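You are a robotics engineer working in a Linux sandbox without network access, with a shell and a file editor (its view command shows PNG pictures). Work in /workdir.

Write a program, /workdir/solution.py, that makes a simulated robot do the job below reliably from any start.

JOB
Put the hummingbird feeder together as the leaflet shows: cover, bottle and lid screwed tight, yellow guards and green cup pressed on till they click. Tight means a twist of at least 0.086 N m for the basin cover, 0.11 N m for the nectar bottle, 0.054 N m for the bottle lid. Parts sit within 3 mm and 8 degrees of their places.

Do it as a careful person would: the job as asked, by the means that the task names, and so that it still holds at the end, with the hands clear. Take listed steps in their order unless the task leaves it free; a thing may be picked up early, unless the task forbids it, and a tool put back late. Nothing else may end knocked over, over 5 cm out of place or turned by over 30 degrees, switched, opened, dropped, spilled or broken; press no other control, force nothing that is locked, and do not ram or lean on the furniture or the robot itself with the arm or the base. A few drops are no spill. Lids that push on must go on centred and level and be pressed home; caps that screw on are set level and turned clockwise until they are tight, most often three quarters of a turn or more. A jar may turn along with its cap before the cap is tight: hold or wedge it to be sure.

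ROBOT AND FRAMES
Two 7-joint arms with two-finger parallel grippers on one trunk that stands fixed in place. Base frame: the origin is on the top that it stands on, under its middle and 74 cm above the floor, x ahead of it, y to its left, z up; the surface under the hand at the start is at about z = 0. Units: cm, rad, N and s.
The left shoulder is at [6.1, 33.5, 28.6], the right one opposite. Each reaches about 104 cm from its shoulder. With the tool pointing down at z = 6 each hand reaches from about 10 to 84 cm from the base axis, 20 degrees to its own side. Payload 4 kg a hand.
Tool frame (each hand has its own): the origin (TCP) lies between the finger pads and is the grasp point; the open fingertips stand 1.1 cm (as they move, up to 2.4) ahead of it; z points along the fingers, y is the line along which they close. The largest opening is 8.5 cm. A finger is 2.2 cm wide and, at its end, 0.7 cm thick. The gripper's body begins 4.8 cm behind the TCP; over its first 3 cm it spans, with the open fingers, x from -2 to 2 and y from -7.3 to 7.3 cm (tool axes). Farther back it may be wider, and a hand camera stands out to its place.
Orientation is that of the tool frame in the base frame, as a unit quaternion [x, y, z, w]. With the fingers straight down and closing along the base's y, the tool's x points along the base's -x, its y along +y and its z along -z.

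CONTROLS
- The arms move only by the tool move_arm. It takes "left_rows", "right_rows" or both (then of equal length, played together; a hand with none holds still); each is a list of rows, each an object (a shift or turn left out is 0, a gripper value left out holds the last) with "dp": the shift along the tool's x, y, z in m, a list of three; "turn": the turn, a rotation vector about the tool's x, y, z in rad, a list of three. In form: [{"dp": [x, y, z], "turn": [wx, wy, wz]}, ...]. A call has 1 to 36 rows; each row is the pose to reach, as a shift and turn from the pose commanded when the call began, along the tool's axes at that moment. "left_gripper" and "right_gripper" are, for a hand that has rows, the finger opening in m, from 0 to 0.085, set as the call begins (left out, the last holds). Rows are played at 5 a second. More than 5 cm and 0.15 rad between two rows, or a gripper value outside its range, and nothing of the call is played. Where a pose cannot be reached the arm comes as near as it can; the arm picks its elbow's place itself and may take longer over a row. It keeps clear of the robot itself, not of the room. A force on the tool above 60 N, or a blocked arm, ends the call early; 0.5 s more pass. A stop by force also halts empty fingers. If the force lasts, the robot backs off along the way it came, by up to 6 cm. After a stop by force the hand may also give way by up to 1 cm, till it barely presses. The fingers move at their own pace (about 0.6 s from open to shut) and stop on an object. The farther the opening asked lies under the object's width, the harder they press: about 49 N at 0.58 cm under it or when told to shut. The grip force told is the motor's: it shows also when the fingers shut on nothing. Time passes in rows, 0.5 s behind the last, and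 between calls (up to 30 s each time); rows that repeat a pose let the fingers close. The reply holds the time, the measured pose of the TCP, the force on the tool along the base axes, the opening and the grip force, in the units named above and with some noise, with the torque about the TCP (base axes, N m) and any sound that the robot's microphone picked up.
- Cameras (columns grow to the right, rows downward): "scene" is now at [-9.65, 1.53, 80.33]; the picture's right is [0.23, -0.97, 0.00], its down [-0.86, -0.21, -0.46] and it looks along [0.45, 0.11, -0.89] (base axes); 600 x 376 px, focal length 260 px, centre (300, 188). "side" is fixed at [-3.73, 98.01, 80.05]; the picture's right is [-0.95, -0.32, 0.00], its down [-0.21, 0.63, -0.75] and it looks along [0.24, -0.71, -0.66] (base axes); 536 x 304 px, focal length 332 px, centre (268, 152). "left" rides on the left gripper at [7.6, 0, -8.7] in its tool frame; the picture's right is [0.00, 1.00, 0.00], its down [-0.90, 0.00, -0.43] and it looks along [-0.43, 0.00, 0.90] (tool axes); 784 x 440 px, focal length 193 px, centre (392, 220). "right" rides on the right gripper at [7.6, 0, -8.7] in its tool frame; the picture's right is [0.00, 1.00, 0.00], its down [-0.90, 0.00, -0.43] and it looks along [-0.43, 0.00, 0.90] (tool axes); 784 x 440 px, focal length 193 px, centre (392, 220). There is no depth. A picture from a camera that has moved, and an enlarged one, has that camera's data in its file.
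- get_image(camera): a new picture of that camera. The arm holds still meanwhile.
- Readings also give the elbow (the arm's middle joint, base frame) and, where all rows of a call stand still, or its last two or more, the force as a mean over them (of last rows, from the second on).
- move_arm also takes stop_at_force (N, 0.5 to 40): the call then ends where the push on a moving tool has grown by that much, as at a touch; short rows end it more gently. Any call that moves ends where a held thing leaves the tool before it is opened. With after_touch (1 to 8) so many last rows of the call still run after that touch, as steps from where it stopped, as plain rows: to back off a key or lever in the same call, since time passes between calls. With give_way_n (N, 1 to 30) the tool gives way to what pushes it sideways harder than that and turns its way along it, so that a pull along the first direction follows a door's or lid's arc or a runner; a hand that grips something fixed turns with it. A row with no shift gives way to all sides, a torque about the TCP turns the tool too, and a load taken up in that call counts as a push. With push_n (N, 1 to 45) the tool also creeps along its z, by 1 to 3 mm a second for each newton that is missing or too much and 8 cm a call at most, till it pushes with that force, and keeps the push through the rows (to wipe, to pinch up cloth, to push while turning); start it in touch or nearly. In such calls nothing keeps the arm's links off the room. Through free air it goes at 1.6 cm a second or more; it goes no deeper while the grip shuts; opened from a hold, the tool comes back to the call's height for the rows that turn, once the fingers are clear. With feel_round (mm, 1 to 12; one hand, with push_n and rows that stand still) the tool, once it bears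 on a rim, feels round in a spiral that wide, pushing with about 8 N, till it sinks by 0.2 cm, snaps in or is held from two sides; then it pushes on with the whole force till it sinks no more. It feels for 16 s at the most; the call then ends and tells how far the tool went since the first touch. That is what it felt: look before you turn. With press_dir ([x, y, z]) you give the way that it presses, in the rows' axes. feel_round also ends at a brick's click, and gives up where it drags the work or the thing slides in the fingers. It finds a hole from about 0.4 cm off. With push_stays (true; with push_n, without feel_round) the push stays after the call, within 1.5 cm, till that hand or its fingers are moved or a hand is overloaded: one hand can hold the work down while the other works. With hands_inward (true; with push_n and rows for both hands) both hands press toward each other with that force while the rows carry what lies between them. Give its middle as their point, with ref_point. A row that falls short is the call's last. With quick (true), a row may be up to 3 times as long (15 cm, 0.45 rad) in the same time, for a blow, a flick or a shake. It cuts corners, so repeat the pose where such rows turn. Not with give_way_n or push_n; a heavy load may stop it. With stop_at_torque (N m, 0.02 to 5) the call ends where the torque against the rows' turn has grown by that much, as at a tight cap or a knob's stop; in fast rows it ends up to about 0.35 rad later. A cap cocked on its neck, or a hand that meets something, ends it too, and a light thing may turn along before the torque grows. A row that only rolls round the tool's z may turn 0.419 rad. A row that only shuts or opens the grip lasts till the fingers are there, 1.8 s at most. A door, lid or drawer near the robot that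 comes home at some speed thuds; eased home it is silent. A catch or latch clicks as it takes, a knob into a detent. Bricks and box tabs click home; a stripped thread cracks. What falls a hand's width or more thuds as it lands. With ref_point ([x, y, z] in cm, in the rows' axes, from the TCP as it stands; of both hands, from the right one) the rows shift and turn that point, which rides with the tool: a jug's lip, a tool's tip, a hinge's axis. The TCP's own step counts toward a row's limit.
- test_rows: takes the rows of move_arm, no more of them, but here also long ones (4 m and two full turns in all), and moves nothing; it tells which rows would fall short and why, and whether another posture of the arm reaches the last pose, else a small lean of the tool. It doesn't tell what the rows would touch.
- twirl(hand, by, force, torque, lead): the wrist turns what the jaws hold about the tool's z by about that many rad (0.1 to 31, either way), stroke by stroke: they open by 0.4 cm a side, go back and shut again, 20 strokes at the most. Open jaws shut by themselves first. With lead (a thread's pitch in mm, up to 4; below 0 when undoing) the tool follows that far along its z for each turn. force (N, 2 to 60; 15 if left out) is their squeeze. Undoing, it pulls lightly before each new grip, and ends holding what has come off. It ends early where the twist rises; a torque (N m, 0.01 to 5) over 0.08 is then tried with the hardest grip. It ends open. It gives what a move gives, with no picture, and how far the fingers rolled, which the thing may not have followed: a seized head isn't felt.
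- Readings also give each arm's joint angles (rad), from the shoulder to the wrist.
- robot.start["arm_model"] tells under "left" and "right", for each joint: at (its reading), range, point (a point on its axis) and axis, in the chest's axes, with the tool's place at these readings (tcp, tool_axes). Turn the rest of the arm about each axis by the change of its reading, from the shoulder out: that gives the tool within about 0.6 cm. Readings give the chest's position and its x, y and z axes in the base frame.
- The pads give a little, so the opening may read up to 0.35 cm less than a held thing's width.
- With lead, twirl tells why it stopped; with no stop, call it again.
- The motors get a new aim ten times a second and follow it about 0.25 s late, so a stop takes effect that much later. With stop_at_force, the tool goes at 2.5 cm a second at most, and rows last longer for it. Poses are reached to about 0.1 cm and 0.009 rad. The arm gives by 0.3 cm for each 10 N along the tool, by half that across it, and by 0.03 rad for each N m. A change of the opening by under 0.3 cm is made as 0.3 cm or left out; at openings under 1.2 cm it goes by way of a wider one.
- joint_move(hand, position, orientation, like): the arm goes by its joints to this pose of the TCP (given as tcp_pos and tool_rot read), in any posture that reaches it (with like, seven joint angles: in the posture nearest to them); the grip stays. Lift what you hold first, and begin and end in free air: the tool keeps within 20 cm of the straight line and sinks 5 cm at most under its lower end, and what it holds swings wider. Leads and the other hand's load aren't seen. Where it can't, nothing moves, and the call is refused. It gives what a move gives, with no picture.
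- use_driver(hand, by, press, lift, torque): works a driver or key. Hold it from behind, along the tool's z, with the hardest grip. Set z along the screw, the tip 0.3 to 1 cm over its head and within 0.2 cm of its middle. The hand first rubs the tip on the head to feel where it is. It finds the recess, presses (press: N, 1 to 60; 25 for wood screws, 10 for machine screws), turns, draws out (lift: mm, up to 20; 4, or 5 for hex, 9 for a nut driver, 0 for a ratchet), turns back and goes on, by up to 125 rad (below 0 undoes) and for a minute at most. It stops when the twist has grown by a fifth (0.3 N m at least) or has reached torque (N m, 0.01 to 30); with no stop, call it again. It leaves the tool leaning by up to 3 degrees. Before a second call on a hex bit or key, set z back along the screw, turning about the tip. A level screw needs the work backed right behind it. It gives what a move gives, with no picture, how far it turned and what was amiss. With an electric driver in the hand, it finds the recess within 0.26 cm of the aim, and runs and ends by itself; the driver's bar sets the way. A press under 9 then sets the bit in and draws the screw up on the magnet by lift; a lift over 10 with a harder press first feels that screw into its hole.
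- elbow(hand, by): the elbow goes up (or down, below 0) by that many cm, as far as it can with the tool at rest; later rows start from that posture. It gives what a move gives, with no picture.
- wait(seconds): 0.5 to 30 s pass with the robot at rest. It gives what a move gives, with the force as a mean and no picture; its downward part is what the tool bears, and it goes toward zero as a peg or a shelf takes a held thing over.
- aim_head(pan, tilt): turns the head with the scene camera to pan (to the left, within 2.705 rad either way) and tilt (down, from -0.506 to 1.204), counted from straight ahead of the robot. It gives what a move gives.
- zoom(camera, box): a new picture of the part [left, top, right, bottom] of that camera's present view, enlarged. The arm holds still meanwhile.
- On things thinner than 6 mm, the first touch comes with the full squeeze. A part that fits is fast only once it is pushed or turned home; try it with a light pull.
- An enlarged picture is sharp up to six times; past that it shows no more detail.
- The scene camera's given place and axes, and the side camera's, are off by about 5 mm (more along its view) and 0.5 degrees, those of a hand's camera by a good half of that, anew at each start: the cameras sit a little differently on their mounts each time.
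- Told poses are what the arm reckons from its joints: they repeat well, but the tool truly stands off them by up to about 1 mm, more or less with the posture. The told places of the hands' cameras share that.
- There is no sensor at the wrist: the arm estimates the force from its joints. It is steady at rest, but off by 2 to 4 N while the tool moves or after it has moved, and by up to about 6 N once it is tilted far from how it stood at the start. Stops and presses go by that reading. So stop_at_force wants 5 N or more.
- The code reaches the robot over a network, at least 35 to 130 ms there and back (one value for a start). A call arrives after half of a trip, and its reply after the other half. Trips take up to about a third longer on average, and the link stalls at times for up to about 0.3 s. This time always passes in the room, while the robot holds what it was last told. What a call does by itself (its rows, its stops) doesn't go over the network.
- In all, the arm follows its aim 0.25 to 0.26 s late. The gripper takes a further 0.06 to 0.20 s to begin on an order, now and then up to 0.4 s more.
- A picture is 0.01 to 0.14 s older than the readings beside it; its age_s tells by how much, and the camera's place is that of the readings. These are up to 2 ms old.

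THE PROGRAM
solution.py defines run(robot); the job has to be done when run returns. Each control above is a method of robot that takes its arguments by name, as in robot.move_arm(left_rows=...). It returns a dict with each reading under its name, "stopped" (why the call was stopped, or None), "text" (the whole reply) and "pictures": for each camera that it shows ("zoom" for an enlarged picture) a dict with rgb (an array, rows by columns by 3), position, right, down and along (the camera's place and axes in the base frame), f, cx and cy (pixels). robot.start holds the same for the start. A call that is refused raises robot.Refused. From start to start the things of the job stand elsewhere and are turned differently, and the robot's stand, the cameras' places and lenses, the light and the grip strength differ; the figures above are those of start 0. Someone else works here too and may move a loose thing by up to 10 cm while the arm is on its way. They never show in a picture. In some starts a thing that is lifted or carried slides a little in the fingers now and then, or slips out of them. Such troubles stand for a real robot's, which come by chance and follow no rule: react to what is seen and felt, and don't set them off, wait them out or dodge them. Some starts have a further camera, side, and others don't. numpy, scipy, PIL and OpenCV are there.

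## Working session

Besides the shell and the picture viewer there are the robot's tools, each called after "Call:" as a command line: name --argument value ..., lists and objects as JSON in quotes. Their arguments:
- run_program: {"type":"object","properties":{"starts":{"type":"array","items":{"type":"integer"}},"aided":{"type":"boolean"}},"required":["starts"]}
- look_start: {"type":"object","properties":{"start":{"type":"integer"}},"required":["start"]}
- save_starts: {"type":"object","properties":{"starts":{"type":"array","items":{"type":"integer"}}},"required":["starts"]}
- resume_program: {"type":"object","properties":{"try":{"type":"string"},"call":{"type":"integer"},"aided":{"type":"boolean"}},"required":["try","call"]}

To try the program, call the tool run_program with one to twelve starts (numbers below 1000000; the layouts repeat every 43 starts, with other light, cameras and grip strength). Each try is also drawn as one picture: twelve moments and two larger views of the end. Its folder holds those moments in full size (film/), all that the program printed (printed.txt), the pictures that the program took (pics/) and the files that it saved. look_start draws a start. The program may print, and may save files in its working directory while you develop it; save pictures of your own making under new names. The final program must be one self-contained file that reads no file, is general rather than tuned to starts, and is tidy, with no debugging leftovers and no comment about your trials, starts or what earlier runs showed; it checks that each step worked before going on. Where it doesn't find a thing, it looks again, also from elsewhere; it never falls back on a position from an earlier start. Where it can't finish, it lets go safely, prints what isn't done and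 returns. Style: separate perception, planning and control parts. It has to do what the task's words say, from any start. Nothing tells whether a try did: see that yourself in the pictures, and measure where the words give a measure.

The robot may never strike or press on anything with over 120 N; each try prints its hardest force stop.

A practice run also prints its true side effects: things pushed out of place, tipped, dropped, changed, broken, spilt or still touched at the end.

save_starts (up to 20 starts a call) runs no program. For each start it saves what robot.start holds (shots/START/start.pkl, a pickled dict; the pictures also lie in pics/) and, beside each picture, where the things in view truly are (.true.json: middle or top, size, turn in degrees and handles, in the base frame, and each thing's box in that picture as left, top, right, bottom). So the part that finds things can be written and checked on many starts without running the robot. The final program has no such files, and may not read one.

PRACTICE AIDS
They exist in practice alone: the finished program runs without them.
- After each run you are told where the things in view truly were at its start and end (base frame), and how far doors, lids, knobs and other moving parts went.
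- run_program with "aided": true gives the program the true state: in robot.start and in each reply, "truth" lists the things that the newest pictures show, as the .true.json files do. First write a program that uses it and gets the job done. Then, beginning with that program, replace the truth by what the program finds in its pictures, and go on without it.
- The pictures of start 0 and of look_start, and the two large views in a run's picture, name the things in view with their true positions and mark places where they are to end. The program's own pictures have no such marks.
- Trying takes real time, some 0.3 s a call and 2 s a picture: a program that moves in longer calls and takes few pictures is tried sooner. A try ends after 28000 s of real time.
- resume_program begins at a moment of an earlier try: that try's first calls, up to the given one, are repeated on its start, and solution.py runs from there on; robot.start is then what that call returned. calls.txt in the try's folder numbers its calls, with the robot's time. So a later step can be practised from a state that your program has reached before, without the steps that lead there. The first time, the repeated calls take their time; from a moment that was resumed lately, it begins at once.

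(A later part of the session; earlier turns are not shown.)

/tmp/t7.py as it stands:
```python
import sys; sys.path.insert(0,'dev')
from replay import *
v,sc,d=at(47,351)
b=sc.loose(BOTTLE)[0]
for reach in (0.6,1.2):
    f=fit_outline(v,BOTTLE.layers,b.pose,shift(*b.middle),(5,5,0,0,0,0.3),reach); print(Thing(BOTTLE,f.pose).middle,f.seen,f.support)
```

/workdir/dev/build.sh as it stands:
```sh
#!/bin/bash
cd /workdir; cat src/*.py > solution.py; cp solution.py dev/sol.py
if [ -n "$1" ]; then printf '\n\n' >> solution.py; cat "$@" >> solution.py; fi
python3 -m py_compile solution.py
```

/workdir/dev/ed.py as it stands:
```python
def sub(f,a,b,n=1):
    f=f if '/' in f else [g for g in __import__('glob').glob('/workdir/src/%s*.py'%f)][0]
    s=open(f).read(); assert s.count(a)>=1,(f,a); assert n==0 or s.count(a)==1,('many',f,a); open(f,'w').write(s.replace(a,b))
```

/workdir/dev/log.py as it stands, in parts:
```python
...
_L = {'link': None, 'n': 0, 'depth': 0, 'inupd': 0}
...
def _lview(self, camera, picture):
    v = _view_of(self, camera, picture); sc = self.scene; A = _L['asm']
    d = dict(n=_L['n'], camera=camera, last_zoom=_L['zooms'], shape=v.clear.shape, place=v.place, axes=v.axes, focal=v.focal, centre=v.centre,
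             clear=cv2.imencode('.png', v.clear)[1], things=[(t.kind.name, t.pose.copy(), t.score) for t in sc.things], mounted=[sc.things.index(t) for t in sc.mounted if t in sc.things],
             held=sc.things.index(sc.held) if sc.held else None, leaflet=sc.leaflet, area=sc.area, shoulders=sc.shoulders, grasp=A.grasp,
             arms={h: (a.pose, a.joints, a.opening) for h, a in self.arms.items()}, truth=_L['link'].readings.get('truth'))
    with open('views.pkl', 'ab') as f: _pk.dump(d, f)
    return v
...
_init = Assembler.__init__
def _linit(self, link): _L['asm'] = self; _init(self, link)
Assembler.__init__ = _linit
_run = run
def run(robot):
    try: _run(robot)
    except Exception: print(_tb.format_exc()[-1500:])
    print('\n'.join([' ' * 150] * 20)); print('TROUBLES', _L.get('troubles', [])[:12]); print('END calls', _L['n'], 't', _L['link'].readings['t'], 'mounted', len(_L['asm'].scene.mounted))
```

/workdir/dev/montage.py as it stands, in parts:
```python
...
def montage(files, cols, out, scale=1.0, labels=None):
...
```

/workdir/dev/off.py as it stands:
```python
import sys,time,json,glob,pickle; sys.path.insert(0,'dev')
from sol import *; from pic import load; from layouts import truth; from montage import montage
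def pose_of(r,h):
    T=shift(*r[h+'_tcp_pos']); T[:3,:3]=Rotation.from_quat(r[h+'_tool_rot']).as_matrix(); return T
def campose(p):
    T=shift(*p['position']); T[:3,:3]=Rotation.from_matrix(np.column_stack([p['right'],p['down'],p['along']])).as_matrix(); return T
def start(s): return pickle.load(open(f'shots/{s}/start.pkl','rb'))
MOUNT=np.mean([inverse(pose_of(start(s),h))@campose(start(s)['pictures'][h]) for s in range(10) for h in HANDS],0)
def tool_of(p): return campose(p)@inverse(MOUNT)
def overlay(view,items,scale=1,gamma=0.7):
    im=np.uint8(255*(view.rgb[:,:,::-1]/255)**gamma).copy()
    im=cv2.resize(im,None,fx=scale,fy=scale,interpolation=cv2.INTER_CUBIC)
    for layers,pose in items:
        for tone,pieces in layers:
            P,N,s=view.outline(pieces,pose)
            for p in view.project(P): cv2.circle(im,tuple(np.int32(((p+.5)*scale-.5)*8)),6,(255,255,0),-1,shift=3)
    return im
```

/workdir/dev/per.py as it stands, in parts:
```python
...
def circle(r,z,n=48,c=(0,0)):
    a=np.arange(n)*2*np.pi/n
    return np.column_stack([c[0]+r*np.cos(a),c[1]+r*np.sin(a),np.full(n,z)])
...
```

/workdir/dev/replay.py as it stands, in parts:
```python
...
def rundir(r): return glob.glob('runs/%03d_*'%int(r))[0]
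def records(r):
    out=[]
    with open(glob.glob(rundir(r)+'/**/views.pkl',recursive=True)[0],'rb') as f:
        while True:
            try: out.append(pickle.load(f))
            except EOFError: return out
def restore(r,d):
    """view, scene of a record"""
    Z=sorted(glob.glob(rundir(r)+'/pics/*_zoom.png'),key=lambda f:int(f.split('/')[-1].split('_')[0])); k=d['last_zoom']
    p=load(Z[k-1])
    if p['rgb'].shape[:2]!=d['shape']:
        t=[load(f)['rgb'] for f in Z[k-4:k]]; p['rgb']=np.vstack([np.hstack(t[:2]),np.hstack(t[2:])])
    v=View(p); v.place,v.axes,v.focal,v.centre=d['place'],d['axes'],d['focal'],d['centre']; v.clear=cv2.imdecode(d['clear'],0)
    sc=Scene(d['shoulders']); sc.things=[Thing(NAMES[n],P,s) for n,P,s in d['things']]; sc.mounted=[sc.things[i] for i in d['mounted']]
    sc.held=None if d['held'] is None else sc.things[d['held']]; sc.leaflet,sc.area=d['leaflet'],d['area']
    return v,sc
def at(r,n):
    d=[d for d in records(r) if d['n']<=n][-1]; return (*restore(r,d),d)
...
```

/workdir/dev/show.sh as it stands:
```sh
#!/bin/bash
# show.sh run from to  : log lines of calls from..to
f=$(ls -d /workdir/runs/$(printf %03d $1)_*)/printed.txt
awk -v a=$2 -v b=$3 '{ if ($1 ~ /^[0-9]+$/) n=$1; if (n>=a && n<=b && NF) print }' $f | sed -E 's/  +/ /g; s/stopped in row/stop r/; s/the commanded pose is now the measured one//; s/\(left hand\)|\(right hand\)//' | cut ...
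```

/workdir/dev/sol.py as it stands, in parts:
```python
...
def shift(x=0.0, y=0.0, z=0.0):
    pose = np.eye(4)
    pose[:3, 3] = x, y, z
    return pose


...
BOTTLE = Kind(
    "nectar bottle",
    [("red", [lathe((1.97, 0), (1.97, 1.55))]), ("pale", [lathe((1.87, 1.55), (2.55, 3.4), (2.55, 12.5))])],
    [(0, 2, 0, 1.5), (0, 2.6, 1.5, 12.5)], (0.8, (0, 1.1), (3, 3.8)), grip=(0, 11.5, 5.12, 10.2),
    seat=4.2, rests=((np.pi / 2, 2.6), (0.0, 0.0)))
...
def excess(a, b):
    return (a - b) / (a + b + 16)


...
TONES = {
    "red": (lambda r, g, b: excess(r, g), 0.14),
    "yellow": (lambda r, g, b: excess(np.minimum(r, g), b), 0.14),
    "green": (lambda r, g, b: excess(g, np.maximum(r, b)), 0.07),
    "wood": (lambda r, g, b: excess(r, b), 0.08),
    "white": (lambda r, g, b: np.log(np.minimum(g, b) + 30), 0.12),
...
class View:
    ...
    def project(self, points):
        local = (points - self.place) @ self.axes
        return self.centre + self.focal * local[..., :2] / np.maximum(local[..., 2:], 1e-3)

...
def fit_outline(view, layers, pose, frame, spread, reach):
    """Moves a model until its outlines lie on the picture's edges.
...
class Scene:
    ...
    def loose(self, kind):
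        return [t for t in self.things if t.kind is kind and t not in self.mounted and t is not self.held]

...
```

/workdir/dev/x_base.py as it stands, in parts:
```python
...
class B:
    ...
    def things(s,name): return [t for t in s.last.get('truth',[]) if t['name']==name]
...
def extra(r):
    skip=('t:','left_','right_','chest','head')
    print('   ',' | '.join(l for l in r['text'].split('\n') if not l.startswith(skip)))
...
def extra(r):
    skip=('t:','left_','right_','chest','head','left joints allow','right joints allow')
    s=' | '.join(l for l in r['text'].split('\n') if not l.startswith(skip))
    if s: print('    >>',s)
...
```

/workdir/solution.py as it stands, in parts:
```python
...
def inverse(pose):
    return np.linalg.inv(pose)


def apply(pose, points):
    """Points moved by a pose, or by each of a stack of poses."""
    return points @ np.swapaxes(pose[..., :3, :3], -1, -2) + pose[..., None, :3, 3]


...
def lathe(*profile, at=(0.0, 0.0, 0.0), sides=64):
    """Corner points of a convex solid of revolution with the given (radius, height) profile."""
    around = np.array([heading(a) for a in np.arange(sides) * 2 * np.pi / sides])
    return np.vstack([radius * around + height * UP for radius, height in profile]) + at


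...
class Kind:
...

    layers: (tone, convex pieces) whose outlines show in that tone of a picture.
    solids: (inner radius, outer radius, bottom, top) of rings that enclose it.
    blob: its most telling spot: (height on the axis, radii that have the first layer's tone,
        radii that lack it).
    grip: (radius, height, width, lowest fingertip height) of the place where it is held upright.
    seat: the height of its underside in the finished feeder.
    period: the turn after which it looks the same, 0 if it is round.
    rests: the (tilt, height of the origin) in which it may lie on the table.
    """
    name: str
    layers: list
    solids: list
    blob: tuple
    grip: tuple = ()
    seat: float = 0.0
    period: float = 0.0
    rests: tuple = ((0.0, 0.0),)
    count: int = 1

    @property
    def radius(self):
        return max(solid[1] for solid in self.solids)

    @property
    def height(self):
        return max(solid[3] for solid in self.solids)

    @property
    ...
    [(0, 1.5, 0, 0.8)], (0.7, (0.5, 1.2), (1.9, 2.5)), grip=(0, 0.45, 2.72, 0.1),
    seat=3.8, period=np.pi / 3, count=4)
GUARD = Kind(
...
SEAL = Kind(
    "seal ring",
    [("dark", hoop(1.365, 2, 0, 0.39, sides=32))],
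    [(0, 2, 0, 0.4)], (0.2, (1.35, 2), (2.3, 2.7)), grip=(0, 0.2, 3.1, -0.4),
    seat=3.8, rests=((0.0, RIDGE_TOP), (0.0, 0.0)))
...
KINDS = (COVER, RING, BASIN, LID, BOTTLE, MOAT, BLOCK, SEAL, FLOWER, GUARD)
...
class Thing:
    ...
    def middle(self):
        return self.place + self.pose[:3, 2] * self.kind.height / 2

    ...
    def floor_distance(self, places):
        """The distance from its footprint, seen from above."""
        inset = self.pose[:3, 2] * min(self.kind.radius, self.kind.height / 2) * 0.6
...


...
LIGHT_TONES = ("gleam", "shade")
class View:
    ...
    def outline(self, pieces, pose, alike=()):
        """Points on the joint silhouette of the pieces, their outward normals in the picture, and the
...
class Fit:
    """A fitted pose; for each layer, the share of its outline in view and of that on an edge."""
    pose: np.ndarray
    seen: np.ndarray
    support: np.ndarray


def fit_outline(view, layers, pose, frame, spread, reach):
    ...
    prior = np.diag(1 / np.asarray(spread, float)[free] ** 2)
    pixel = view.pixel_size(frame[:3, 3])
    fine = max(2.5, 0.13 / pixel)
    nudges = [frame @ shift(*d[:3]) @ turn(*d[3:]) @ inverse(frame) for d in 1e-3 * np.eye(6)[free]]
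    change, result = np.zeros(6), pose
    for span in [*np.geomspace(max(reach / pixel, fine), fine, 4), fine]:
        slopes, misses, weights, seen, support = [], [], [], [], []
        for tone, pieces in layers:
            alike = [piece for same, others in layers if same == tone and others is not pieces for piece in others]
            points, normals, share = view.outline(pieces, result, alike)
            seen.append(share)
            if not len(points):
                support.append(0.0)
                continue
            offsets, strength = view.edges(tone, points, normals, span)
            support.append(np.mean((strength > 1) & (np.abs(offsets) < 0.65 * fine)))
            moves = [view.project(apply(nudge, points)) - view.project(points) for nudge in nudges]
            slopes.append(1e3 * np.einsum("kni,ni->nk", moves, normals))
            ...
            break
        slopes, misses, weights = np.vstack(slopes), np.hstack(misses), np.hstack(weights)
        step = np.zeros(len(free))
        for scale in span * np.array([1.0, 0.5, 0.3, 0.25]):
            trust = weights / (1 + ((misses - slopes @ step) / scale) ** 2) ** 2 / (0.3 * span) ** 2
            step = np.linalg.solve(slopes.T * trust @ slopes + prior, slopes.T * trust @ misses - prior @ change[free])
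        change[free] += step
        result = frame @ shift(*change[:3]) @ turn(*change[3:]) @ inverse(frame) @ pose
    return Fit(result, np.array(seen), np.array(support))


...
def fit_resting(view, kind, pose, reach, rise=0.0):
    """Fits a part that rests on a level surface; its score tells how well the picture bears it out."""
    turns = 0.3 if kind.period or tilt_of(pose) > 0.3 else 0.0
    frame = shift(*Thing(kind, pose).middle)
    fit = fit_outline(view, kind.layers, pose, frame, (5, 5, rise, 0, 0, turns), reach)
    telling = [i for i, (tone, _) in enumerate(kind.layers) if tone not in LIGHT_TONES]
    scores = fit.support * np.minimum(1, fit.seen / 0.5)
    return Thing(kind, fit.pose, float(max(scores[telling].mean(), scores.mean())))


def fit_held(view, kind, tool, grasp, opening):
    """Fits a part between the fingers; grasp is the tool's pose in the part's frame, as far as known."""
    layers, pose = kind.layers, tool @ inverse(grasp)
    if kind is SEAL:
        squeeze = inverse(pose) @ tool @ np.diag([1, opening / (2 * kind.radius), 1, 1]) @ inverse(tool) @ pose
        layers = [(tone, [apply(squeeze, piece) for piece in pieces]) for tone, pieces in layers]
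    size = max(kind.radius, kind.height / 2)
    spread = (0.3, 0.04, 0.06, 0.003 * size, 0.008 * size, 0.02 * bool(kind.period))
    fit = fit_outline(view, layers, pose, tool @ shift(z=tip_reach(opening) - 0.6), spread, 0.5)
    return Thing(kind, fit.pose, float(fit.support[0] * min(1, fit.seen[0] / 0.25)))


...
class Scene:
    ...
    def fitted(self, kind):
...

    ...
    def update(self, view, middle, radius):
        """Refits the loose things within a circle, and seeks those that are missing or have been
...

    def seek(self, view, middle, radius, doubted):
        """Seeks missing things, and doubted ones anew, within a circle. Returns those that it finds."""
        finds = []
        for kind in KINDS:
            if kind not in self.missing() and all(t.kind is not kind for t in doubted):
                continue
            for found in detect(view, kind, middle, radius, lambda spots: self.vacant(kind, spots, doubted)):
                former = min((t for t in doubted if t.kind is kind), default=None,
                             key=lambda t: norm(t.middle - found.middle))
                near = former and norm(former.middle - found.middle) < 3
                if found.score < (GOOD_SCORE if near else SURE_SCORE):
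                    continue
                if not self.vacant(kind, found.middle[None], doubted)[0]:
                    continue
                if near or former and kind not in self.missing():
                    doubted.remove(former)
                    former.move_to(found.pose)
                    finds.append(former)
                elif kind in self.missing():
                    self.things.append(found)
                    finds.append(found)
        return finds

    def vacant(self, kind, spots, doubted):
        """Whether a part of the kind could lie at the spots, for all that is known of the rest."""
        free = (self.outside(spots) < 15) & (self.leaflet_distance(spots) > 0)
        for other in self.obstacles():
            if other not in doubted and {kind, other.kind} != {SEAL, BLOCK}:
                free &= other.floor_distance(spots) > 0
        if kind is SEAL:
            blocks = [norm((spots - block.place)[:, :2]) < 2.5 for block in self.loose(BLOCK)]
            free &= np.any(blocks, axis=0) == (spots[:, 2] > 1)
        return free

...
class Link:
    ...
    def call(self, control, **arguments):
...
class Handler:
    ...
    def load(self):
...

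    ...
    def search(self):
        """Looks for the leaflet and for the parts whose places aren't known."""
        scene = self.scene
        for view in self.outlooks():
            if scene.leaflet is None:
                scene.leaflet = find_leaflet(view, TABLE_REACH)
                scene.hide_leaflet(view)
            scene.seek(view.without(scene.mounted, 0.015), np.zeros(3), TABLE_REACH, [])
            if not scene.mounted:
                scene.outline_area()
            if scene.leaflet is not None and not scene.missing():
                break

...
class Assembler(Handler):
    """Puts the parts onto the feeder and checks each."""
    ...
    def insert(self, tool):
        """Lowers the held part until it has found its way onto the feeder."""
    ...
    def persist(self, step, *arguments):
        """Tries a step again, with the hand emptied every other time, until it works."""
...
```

View /workdir/view/m.png

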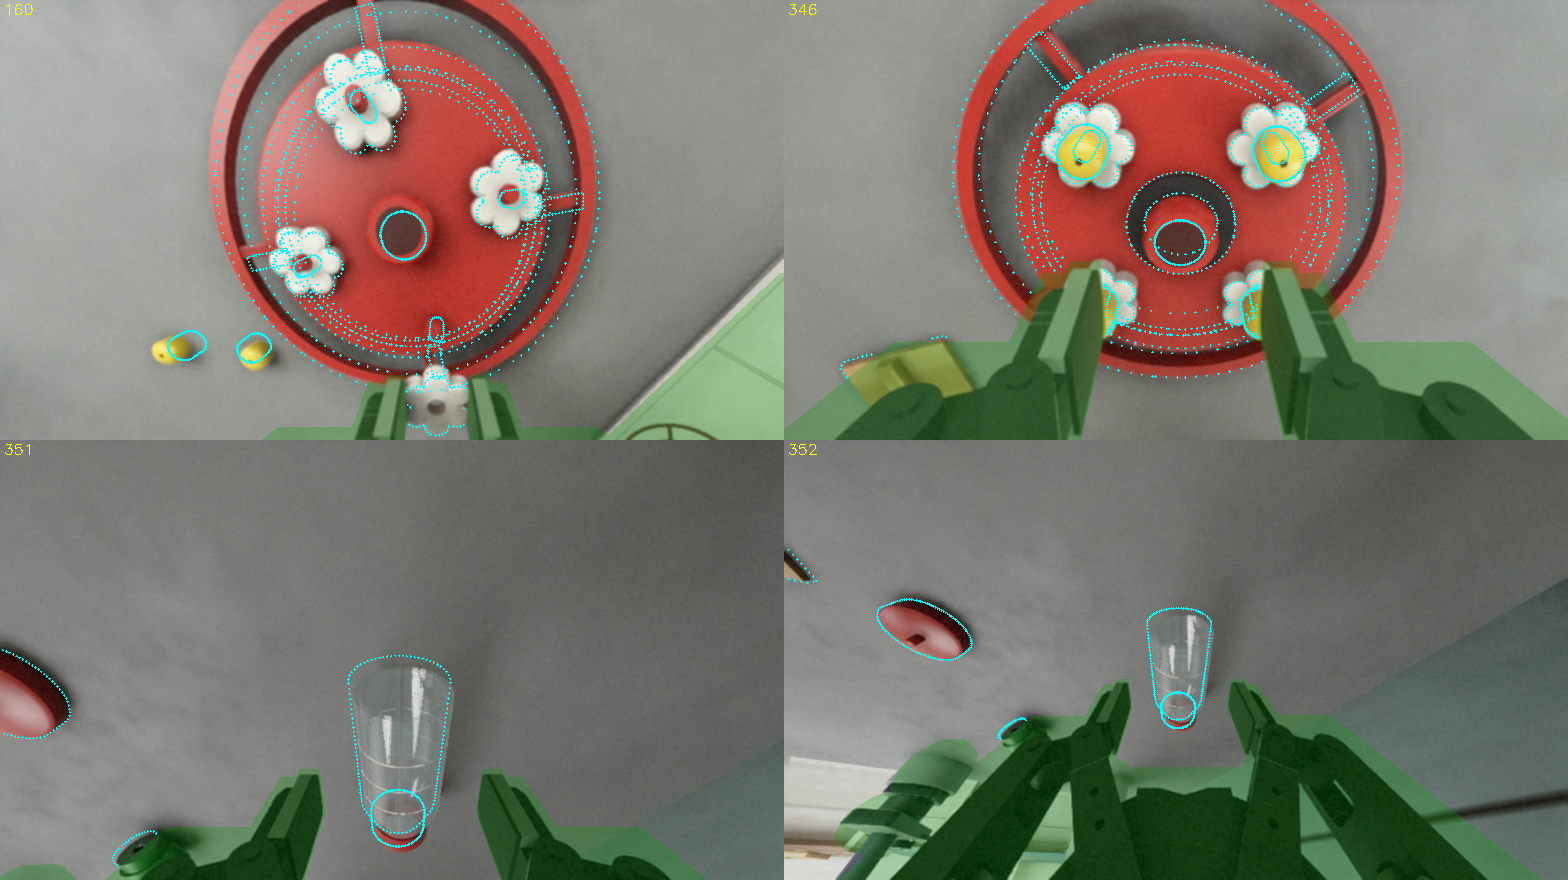

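```bash
cd /workdir && cat > /tmp/e5.py <<'EOF'
import sys; sys.path.insert(0,'dev')
from ed import sub
sub('30', '''    """A fitted pose; for each layer, the share of its outline in view and of that on an edge."""
    pose: np.ndarray
    seen: np.ndarray
    support: np.ndarray
''', '''    """A fitted pose; for each layer, its tone, the share of its outline in view and of that on an edge."""
    pose: np.ndarray
    tones: list
    seen: np.ndarray
    support: np.ndarray

    def score(self, enough):
        """How well the picture bears the fit out, if that share of an outline is enough to see."""
        scores = self.support * np.minimum(1, self.seen / enough)
        return float(max(scores[[tone not in LIGHT_TONES for tone in self.tones]].mean(), scores.mean()))


def screens(view, layers, pose, pieces, tone):
    """The other pieces in front of which a layer shows no edge: those of its tone, and glass that hides it."""
    eye = apply(inverse(pose), view.place)[0]
    return [piece for other, others in layers if others is not pieces for piece in others
            if other == tone or other == "pale" and eye[2] > piece[:, 2].min()]
''')
sub('30', '''            alike = [piece for same, others in layers if same == tone and others is not pieces for piece in others]
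            points, normals, share = view.outline(pieces, result, alike)''', '''            points, normals, share = view.outline(pieces, result, screens(view, layers, result, pieces, tone))''')
sub('30', '''    return Fit(result, np.array(seen), np.array(support))''', '''    return Fit(result, [tone for tone, _ in layers], np.array(seen), np.array(support))''')
sub('30', '''    telling = [i for i, (tone, _) in enumerate(kind.layers) if tone not in LIGHT_TONES]
    scores = fit.support * np.minimum(1, fit.seen / 0.5)
    return Thing(kind, fit.pose, float(max(scores[telling].mean(), scores.mean())))''', '''    return Thing(kind, fit.pose, fit.score(0.5))''')
sub('30', '''    layers, pose = kind.layers, tool @ inverse(grasp)''', '''    layers, pose = kind.layers + list(kind.details), tool @ inverse(grasp)''')
sub('30', '''float(fit.support[0] * min(1, fit.seen[0] / 0.25)))''', '''fit.score(0.25))''')
sub('20', '''    rests: the (tilt, height of the origin) in which it may lie on the table.
''', '''    rests: the (tilt, height of the origin) in which it may lie on the table.
    details: further layers that show only from close by.
''')
sub('20', '''    count: int = 1
''', '''    count: int = 1
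    details: tuple = ()
''')
sub('20', '''    seat=3.8, period=np.pi / 3, count=4)''', '''    seat=3.8, period=np.pi / 3, count=4, details=(("dark", [lathe((0.375, 0.78), sides=24)]),))''')
sub('35', '''    def seek(self, view, middle, radius, doubted):
        """Seeks missing things, and doubted ones anew, within a circle. Returns those that it finds."""''',
'''    def seek(self, view, middle, radius, doubted, margin=0.0):
        """Seeks missing things, and doubted ones anew, within a circle and by a margin away from
        others of their kind. Returns those that it finds."""''')
sub('35', '''lambda spots: self.vacant(kind, spots, doubted)):''', '''lambda spots: self.vacant(kind, spots, doubted, margin)):''')
sub('35', '''self.vacant(kind, found.middle[None], doubted)[0]''', '''self.vacant(kind, found.middle[None], doubted, margin)[0]''')
sub('35', '''    def vacant(self, kind, spots, doubted):''', '''    def vacant(self, kind, spots, doubted, margin):''')
sub('35', '''other.floor_distance(spots) > 0
        if kind is SEAL''', '''other.floor_distance(spots) > margin * (other.kind is kind)
        if kind is SEAL''')
sub('55', '''TABLE_REACH, [])''', '''TABLE_REACH, [], margin=1.8)''')
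sub('dev/log.py', '''grasp=A.grasp,''', '''grasp=A.grasp, mounts=self.mounts, width=A.width, hand=A.arm.hand,''')
sub('dev/log.py', '''def _linit(self, link): _L['asm'] = self; _init(self, link)''', '''def _linit(self, link):
    _L['asm'] = self; _init(self, link)
    s = dict(link.readings); s['pictures'] = {c: {**p, 'rgb': p['rgb'].shape} for c, p in s['pictures'].items()}
    _pk.dump(s, open('start_small.pkl', 'wb'))''')
EOF
python3 /tmp/e5.py; cat > dev/mkresume.py <<'EOF'
"""mkresume.py RUN CALL [extra.py]: solution.py that goes on from the state recorded at that call."""
import sys,subprocess,base64,zlib; sys.path.insert(0,'dev')
from replay import *
r,n=sys.argv[1],int(sys.argv[2])
R=records(r); d=dict([d for d in R if d['n']<=n][-1]); later=[x for x in R if x['n']>n]
if later and not later[0]['held'] is not None and d['held'] is None: d.update({k:later[0][k] for k in ('things','mounted')})
d.pop('clear'); d.pop('truth')
f=glob.glob(rundir(r)+'/**/start_small.pkl',recursive=True)
if f: s=pickle.load(open(f[0],'rb'))
else:
    s=start(int(rundir(r).split('start')[1])%43); s['pictures']={c:{**p,'rgb':p['rgb'].shape} for c,p in s['pictures'].items()}
    d.update(mounts={'left':np.array([7.71,-0.051,-9.021]),'right':np.array([7.499,-0.278,-8.808])},width=None,hand='left')
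s.pop('truth',None)
def plain(x):
    if isinstance(x,np.ndarray): return x.tolist()
    if isinstance(x,np.generic): return x.item()
    if isinstance(x,dict): return {k:plain(v) for k,v in x.items()}
    if isinstance(x,(list,tuple)): return [plain(v) for v in x]
    return x
open('dev/_resume.py','w').write('''
_S, _D = %r, %r
_linit2 = Assembler.__init__
def _rinit(self, link):
    link.readings = {**_S, 'pictures': {c: {**p, 'rgb': np.zeros(p['rgb'], np.uint8)} for c, p in _S['pictures'].items()}}
    _linit2(self, link); _L['n'] = %d
    link.call('wait', seconds=0.5); sc = self.scene; N = {k.name: k for k in KINDS}
    sc.things = [Thing(N[n], np.array(P), s) for n, P, s in _D['things']]; sc.mounted = [sc.things[i] for i in _D['mounted']]
    sc.leaflet, sc.area = np.array(_D['leaflet']), np.array(_D['area']); self.eyes.mounts = {h: np.array(m) for h, m in _D['mounts'].items()}
    self.arm = self.arms[_D['hand']]
    if _D['held'] is not None: sc.held, self.grasp, self.width = sc.things[_D['held']], np.array(_D['grasp']), _D['width']
Assembler.__init__ = _rinit
Assembler.begin = lambda self: None
_pb = Assembler.place_basin
Assembler.place_basin = lambda self: None if self.scene.mounted else _pb(self)
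'''%(plain(s),plain(d),n))
subprocess.run(['dev/build.sh','dev/log.py','dev/_resume.py',*sys.argv[3:]])
print(rundir(r), 'mounted',len(d['mounted']),'held',d['held'])
EOF
cat > /tmp/e6.py <<'EOF'
import sys; sys.path.insert(0,'dev')
from ed import sub
sub('60', '''            for _ in range(kind.count):
                assembler.persist(assembler.mount, kind)''', '''            while len(assembler.scene.fitted(kind)) < kind.count:
                assembler.persist(assembler.mount, kind)''')
EOF
python3 /tmp/e6.py; dev/build.sh; python3 /tmp/t7.py; python3 dev/mkresume.py 47 346; grep -n "^34[4-7] " runs/047*/calls.txt | cut -c1-150
```

```text
[ 46.38146205 -31.14241772   2.6       ] [1. 1.] [0.91525424 0.73728814]
[ 46.38127357 -31.14246457   2.6       ] [1. 1.] [0.91525424 0.73728814]
runs/047_start0 mounted 12 held None
344:344 519.8 s move_arm
345:345 521.2 s move_arm
346:346 521.3 s zoom
347:347 530.4 s joint_move
```

Call:
resume_program --try "047_start0" --call 346 --aided true

```text
start 0: the program ran to its end; ended at 644 s after 80 calls; force stops 0; side effects: none; picture: runs/048_start0/film.png
truly, at the start (base frame, cm): feeder basin middle [32.6, 19.2, 1.7], turned -111.0 degrees; perch ring middle [36.8, 41.0, 0.5], turned 106.0 degrees; port flower middle [51.0, -4.2, 0.4], turned 167.0 degrees; port flower middle [26.0, -25.6, 0.4], turned -123.0 degrees; port flower middle [52.5, -13.0, 0.4], turned -135.0 degrees; port flower middle [27.4, 2.6, 0.4], turned 2.0 degrees; seal ring middle [43.2, 3.5, 1.5], turned -79.0 degrees; basin cover middle [30.6, 60.6, 1.5], turned 168.0 degrees; bee guard middle [36.5, 8.0, 0.7], turned 98.0 degrees; bee guard middle [22.5, 6.1, 0.7], turned -76.0 degrees; bee guard middle [27.3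, 7.9, 0.7], turned 96.0 degrees; nectar bottle middle [46.4, -31.1, 2.6], turned 13.0 degrees; bottle lid middle [39.9, -7.5, 1.2], turned -120.0 degrees; ant moat middle [24.1, -17.0, 2.4], turned 40.0 degrees; drying block middle [43.2, 3.5, 0.7], turned -79.0 degrees; leaflet middle [61.6, 25.0, 13.3], turned -94.0 degrees
truly, at the end (base frame, cm): feeder basin middle [33.0, 19.1, 1.7], turned -141.0 degrees; perch ring middle [33.0, 19.0, 2.1], turned 75.0 degrees; port flower middle [29.6, 16.3, 4.2], turned -97.0 degrees; port flower middle [35.7, 15.6, 4.2], turned -8.0 degrees; port flower middle [30.3, 22.5, 4.2], turned -153.0 degrees; port flower middle [36.4, 21.8, 4.2], turned -64.0 degrees; seal ring middle [33.0, 19.1, 4.0], turned -98.0 degrees; basin cover middle [33.0, 19.1, 4.0], turned 129.0 degrees; bee guard middle [35.8, 15.6, 5.3], turned 106.0 degrees; bee guard middle [30.3, 22.5, 5.3], turned -102.0 degrees; bee guard middle [29.6, 16.3, 5.3], turned 92.0 degrees; nectar bottle middle [46.1, -28.3, 6.3], turned 90.0 degrees; bottle lid middle [39.9, -7.5, 1.2], turned -120.0 degrees; ant moat middle [24.1, -17.0, 2.4], turned 40.0 degrees
                                                                        
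                                                                                                                                                      
                                                                                                                                                      
                                                                                                                                                      
                                                                                                                                                      
                                                                                                                                                      
                                                                                                                                                      
                                                                                                                                                      
                                                                                                                                                      
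                                                                                                                                                      
                                                                                                                                                      
                                                                                                                                                      
                                                                                                                                                      
                                                                                                                                                      
                                                                                                                                                      
TROUBLES ['369 the nectar bottle is not where it was', '380 the nectar bottle is not where it was', '391 the nectar bottle is not where it was', '402 the nectar bottle is not where it was', '413 the nectar bottle is not where it was', '424 the nectar bottle is not where it was']
END calls 426 t 644.2 mounted 12
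```

```bash
cd /workdir && dev/show.sh 48 346 381 200; python3 dev/replay.py 48 2 1.0 362 368 369 379
```

```text
 347 522.4 > mount nectar bottle
 347 522.4 > fetch bottle [ 46.92 -30.55] z2.60 y26 t90.0 s0.93 TRUE [46.4, -31.1] y13.0 t90 z[0.0, 5.2]
 347 522.4 < next_move Move(right c4.0 lean75 goal [ 46. -28. 0.]) 
 348 531.4 . l J [42.7, 32.83, 76.09] F [0.0, -1.8, 1.7] Tz 0.12 w 4.49 g 0.1 q3,7 0.159 0.01 
 349 533.2 . r 4r {'gripper': 0.0652} [32.74, -7.9, 76.07] F [0.0, 2.3, -1.1] Tz -0.16 w 6.55 g 0.1 q3,7 -0.073 -0.01 
 350 536.7 . r J [50.83, -28.6, 12.73] F [1.1, 2.4, 1.8] Tz 0.1 w 6.55 g 0.0 q3,7 0.019 0.281 
 351 537.7 . r J [50.82, -28.61, 9.67] F [0.7, 2.1, 0.9] Tz 0.13 w 6.55 g 0.2 q3,7 0.019 0.276 
 351 537.7 > confirm bottle [ 46.92 -30.55] z2.60 y26 t90.0 s0.93 TRUE [46.4, -31.1] y13.0 t90 z[0.0, 5.2]
 352 537.7 < update 
 bottle [ 46.34 -31.15] z2.60 y26 t90.0 s0.93 TRUE [46.4, -31.1] y13.0 t90 z[0.0, 5.2] missing [] 
 352 537.7 < next_move Move(right c3.6 lean75 goal [ 46. -28. 0.]) 
 353 539.4 . l J [42.71, 32.87, 76.08] F [-0.3, -1.5, 1.6] Tz 0.06 w 4.49 g 0.2 q3,7 0.161 0.01 
 353 539.4 > close_on bottle [ 46.34 -31.15] z2.60 y26 t90.0 s0.93 TRUE [46.4, -31.1] y13.0 t90 z[0.0, 5.2] P([-0.17 0. 9.75] y-0)
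 354 540.2 . r 1r [50.33, -29.21, 9.86] F [0.7, 2.2, 0.1] Tz 0.0 w 6.55 g 0.1 q3,7 0.019 0.284 
 355 543.2 . r 12r {'stop_at_force': 12} [49.69, -29.51, 4.27] F [0.4, 2.0, 3.1] Tz 0.2 w 6.55 g 0.0 q3,7 0.023 0.272 
 356 544.5 . r 4r {'stop_at_force': 10} [49.42, -29.65, 2.81] F [0.3, 1.9, 3.2] Tz 0.25 w 6.55 g 0.0 q3,7 0.024 0.265 
 357 546.7 . r 6r {'gripper': 0.0422} [49.42, -29.62, 2.82] F [0.1, 1.6, 1.8] Tz 0.22 w 5.15 g 48.3 q3,7 0.024 0.264 
 358 548.5 . r 6r [50.37, -29.22, 9.8] F [0.9, 1.5, -0.9] Tz 0.04 w 5.15 g 47.9 q3,7 0.016 0.283 
 358 548.5 > set_down P([ 46. -28. 0.] y-90)
 359 548.5 REFUSED joint_move was refused: it found no way there; nothing moved
 360 553.7 . r J [44.96, -28.28, 9.56] F [1.3, 0.3, -0.2] Tz -0.12 w 5.15 g 47.9 q3,7 0.04 -1.183 
 361 558.7 . r J [45.98, -23.92, 14.71] F [0.9, -0.6, 0.3] Tz -0.14 w 5.15 g 47.9 q3,7 0.047 -2.672 
 362 558.7 < fit_held bottle [ 45.97 -23.99] z5.07 y-90 t2.5 s0.47 TRUE [46.0, -24.0] y90.0 t1 z[4.9, 17.5] in tool [-9.36 0.04 2.3 ] was [-9.3 0.05 2.72] rot [-0.22 -2.45 -0. ] 
 362 558.7 < update [] missing [] 
 363 559.7 . r 2r [45.99, -27.86, 13.6] F [1.3, 2.7, 0.8] Tz -0.12 w 5.15 g 47.9 q3,7 0.082 -2.723 
 364 562.8 . r 11r {'stop_at_force': 8.0} [46.04, -27.76, 9.84] F [1.0, 2.1, 3.3] Tz 0.09 w 5.15 g 48.2 q3,7 0.073 -2.758 stop r 11 : the force on the tool changed by as much as was asked; the command
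 365 564.1 . r 2r {'stop_at_force': 8.0} [46.05, -27.85, 9.82] F [0.5, 2.3, 2.6] Tz 0.08 w 5.15 g 48.2 q3,7 0.072 -2.759 stop r 2 : the force on the tool changed by as much as was asked; the commanded
 366 565.3 . r 2r {'gripper': 0.0652} [46.07, -27.76, 9.8] F [1.3, 1.7, 1.4] Tz -0.07 w 6.51 g 0.2 q3,7 0.072 -2.758 
 367 567.4 . r 8r [46.03, -22.12, 16.82] F [1.1, 1.5, 0.0] Tz -0.11 w 6.51 g 0.0 q3,7 0.161 -2.592 
 367 567.4 > confirm bottle [ 46. -28.] z0.00 y-90 t0.0 s0.93 TRUE [46.1, -28.3] y90.0 t0 z[0.0, 12.5]
 368 567.4 < update [] missing [] 
 369 567.4 < update [] missing [] 
 369 567.4 !! TROUBLE confirm the nectar bottle is not where it was
 369 567.4 > mount nectar bottle
 369 567.4 > search
 370 569.0 . l J [42.71, 32.87, 76.08] F [-0.2, -1.4, 1.4] Tz 0.05 w 4.49 g 0.1 q3,7 0.161 0.01 
 371 577.2 . r J [32.69, -7.96, 76.1] F [-0.7, 1.5, -1.5] Tz -0.26 w 6.51 g 0.0 q3,7 -0.126 -0.012 
 376 578.6 < seek 
 bottle [ 46.71 -27.78] z0.00 y0 t0.0 s0.94 TRUE [46.1, -28.3] y90.0 t0 z[0.0, 12.5] 
 376 578.6 > fetch bottle [ 46.71 -27.78] z0.00 y0 t0.0 s0.94 TRUE [46.1, -28.3] y90.0 t0 z[0.0, 12.5]
 376 578.6 < next_move Move(right c0.5 lean0 goal None) 
 377 580.6 . l J [42.71, 32.87, 76.08] F [-0.3, -1.7, 1.5] Tz 0.09 w 4.49 g 0.0 q3,7 0.161 0.01 
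 378 584.9 . r J [46.72, -27.79, 18.24] F [0.9, 1.8, 0.9] Tz 0.2 w 6.51 g 0.1 q3,7 0.024 -0.892 
 378 584.9 > confirm bottle [ 46.71 -27.78] z0.00 y0 t0.0 s0.94 TRUE [46.1, -28.3] y90.0 t0 z[0.0, 12.5]
 379 584.9 < update [] missing [] 
 380 584.9 < update 
 lid [40.02 -7.4 ] z0.00 y0 t0.0 s1.00 TRUE [39.9, -7.5] y-120.0 t0 z[0.0, 2.4]
 moat [ 25.56 -15.14] z1.88 y59 t81.0 s0.97 TRUE [24.1, -17.0] y40.0 t81 z[-0.6, 5.4] missing [] 
 380 584.9 !! TROUBLE confirm the nectar bottle is not where it was
 380 584.9 > mount nectar bottle
 380 584.9 > search
 381 586.6 . l J [42.71, 32.87, 76.08] F [-0.4, -1.6, 1.5] Tz 0.08 w 4.49 g 0.0 q3,7 0.159 0.01 Traceback (most recent call last):
  File "/workdir/dev/replay.py", line 30, in <module>
    v,sc,d=at(r,n); im=draw(v,sc.things); ims.append(cv2.resize(im,(784,int(784*im.shape[0]/im.shape[1])),interpolation=cv2.INTER_AREA))
                       ~~~~^^^^^^^^^^^^^
  File "/workdir/dev/replay.py", line 26, in draw
    im[m]=(im[m]*0.75+np.array([0,50,0])*0.8).astype(np.uint8); return im
           ~~^^^
IndexError: boolean index did not match indexed array along axis 0; size of axis is 752 but size of corresponding boolean axis is 440
```

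View /workdir/view/m.png

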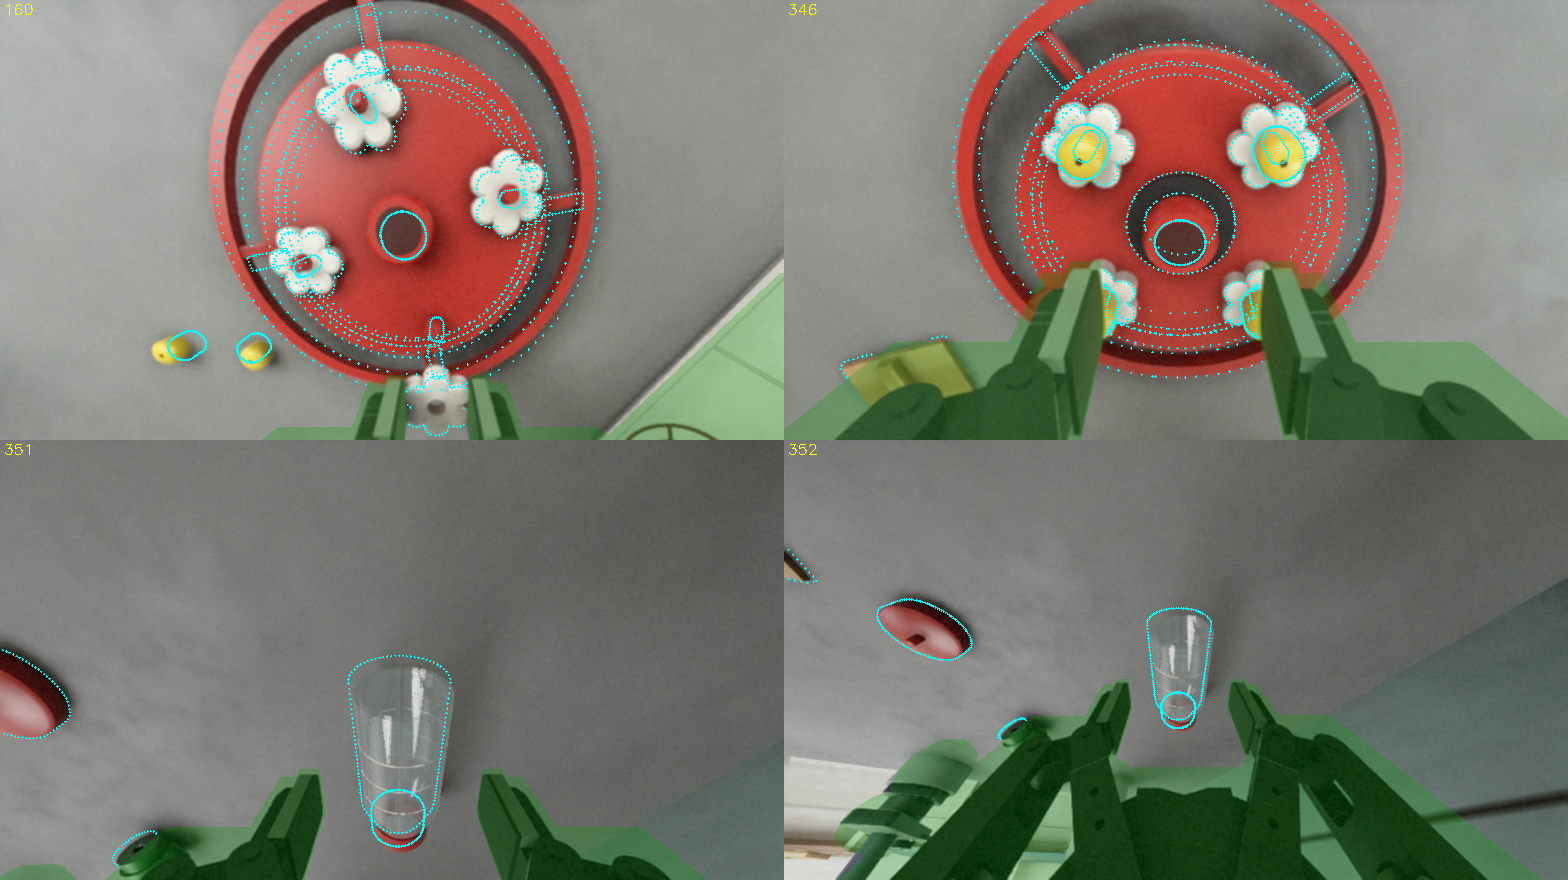

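```bash
cd /workdir && ls runs/048*/pics | head -8; ls runs/048*/pics | wc -l; ls runs/048*/pics | tail -3; ls runs/048*/; python3 - <<'EOF'
import sys; sys.path.insert(0,'dev')
from ed import sub
sub('dev/replay.py', '''k=d['last_zoom']''', '''k=d['last_zoom']+len(Z)-records(r)[-1]['last_zoom']''')
sub('dev/replay.py', '''def records(r):''', '''@__import__('functools').lru_cache(None)
def records(r):''')
EOF
python3 dev/replay.py 48 2 1.0 362 368 379 380
```

```text
389_zoom.json
389_zoom.png
396_zoom.json
396_zoom.png
406_zoom.json
406_zoom.png
413_zoom.json
413_zoom.png
70
470_zoom.png
471_zoom.json
471_zoom.png
calls.txt
film
film.png
pics
printed.txt
solution.py
start_small.pkl
views.pkl
```

View /workdir/view/m.png

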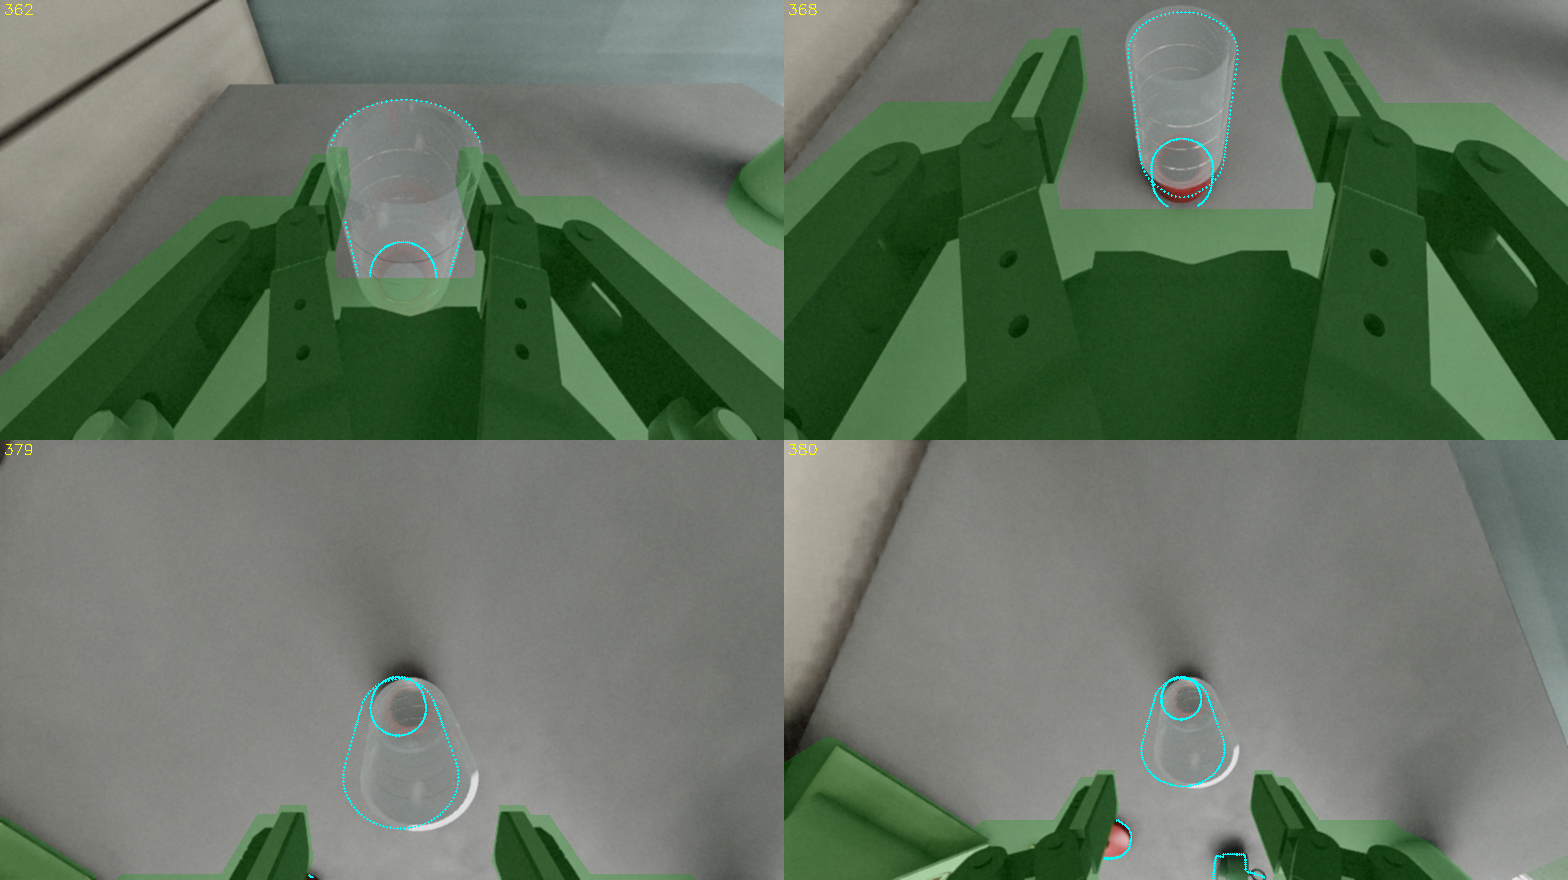

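```bash
cd /workdir && cat > /tmp/t8.py <<'EOF'
import sys; sys.path.insert(0,'dev')
from replay import *
import sol
ims=[]
for n in (368,379,380):
    v,sc,d=at(48,n)
    b=sc.loose(BOTTLE)[0]
    for name,fn,th in (('b',lambda r,g,b:np.log(b+30),0.03),('b-r',lambda r,g,b:excess(b+g,2*r),0.006),('mix',lambda r,g,b:np.log(b+30)+4*excess(b+g,2*r),0.04)):
        TONES['pale']=(fn,th); v.tones={}
        for reach in (0.6,1.2):
            f=fit_outline(v,BOTTLE.layers,b.pose,shift(*b.middle),(5,5,0,0,0,0),reach); print(n,name,Thing(BOTTLE,f.pose).middle.round(2),f.seen.round(2),f.support.round(2))
        if n!=380:
            T=cv2.GaussianBlur(v.tones['pale'],(0,0),1.0); c=v.project(b.middle).astype(int)
            T=np.pad(T,200,mode='edge')[c[1]+50:c[1]+350,c[0]+80:c[0]+320]
            ims.append(cv2.resize(cv2.cvtColor(np.uint8(np.clip(128+(T-np.median(T))/th*20,0,255)),cv2.COLOR_GRAY2BGR),None,fx=1.6,fy=1.6))
montage(ims,3,'view/m.png',1.0,labels=list('abcdef'))
EOF
python3 /tmp/t8.py
```

```text
368 b [ 46.04 -28.44   6.25] [1. 1.] [0.87 0.6 ]
368 b [ 46.04 -28.44   6.25] [1. 1.] [0.87 0.6 ]
368 b-r [ 46.05 -28.44   6.25] [1. 1.] [0.87 0.66]
368 b-r [ 46.05 -28.44   6.25] [1. 1.] [0.87 0.66]
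368 mix [ 46.03 -28.44   6.25] [1. 1.] [0.87 0.6 ]
368 mix [ 46.03 -28.44   6.25] [1. 1.] [0.87 0.6 ]
379 b [ 46.23 -28.41   6.25] [1. 1.] [0.   0.59]
379 b [ 46.22 -28.41   6.25] [1. 1.] [0.  0.6]
379 b-r [ 46.45 -28.11   6.25] [1. 1.] [0.   0.41]
379 b-r [ 46.3  -28.43   6.25] [1. 1.] [0.  0.8]
379 mix [ 46.1  -28.22   6.25] [1. 1.] [0.   0.51]
379 mix [ 46.23 -28.41   6.25] [1. 1.] [0.   0.62]
380 b [ 46.23 -28.41   6.25] [1. 1.] [0.   0.64]
380 b [ 46.23 -28.41   6.25] [1. 1.] [0.   0.64]
380 b-r [ 46.36 -28.36   6.25] [1. 1.] [0.   0.64]
380 b-r [ 46.33 -28.42   6.25] [1. 1.] [0.   0.82]
380 mix [ 46.11 -28.23   6.25] [1. 1.] [0.   0.61]
380 mix [ 46.24 -28.41   6.25] [1. 1.] [0.   0.64]
```

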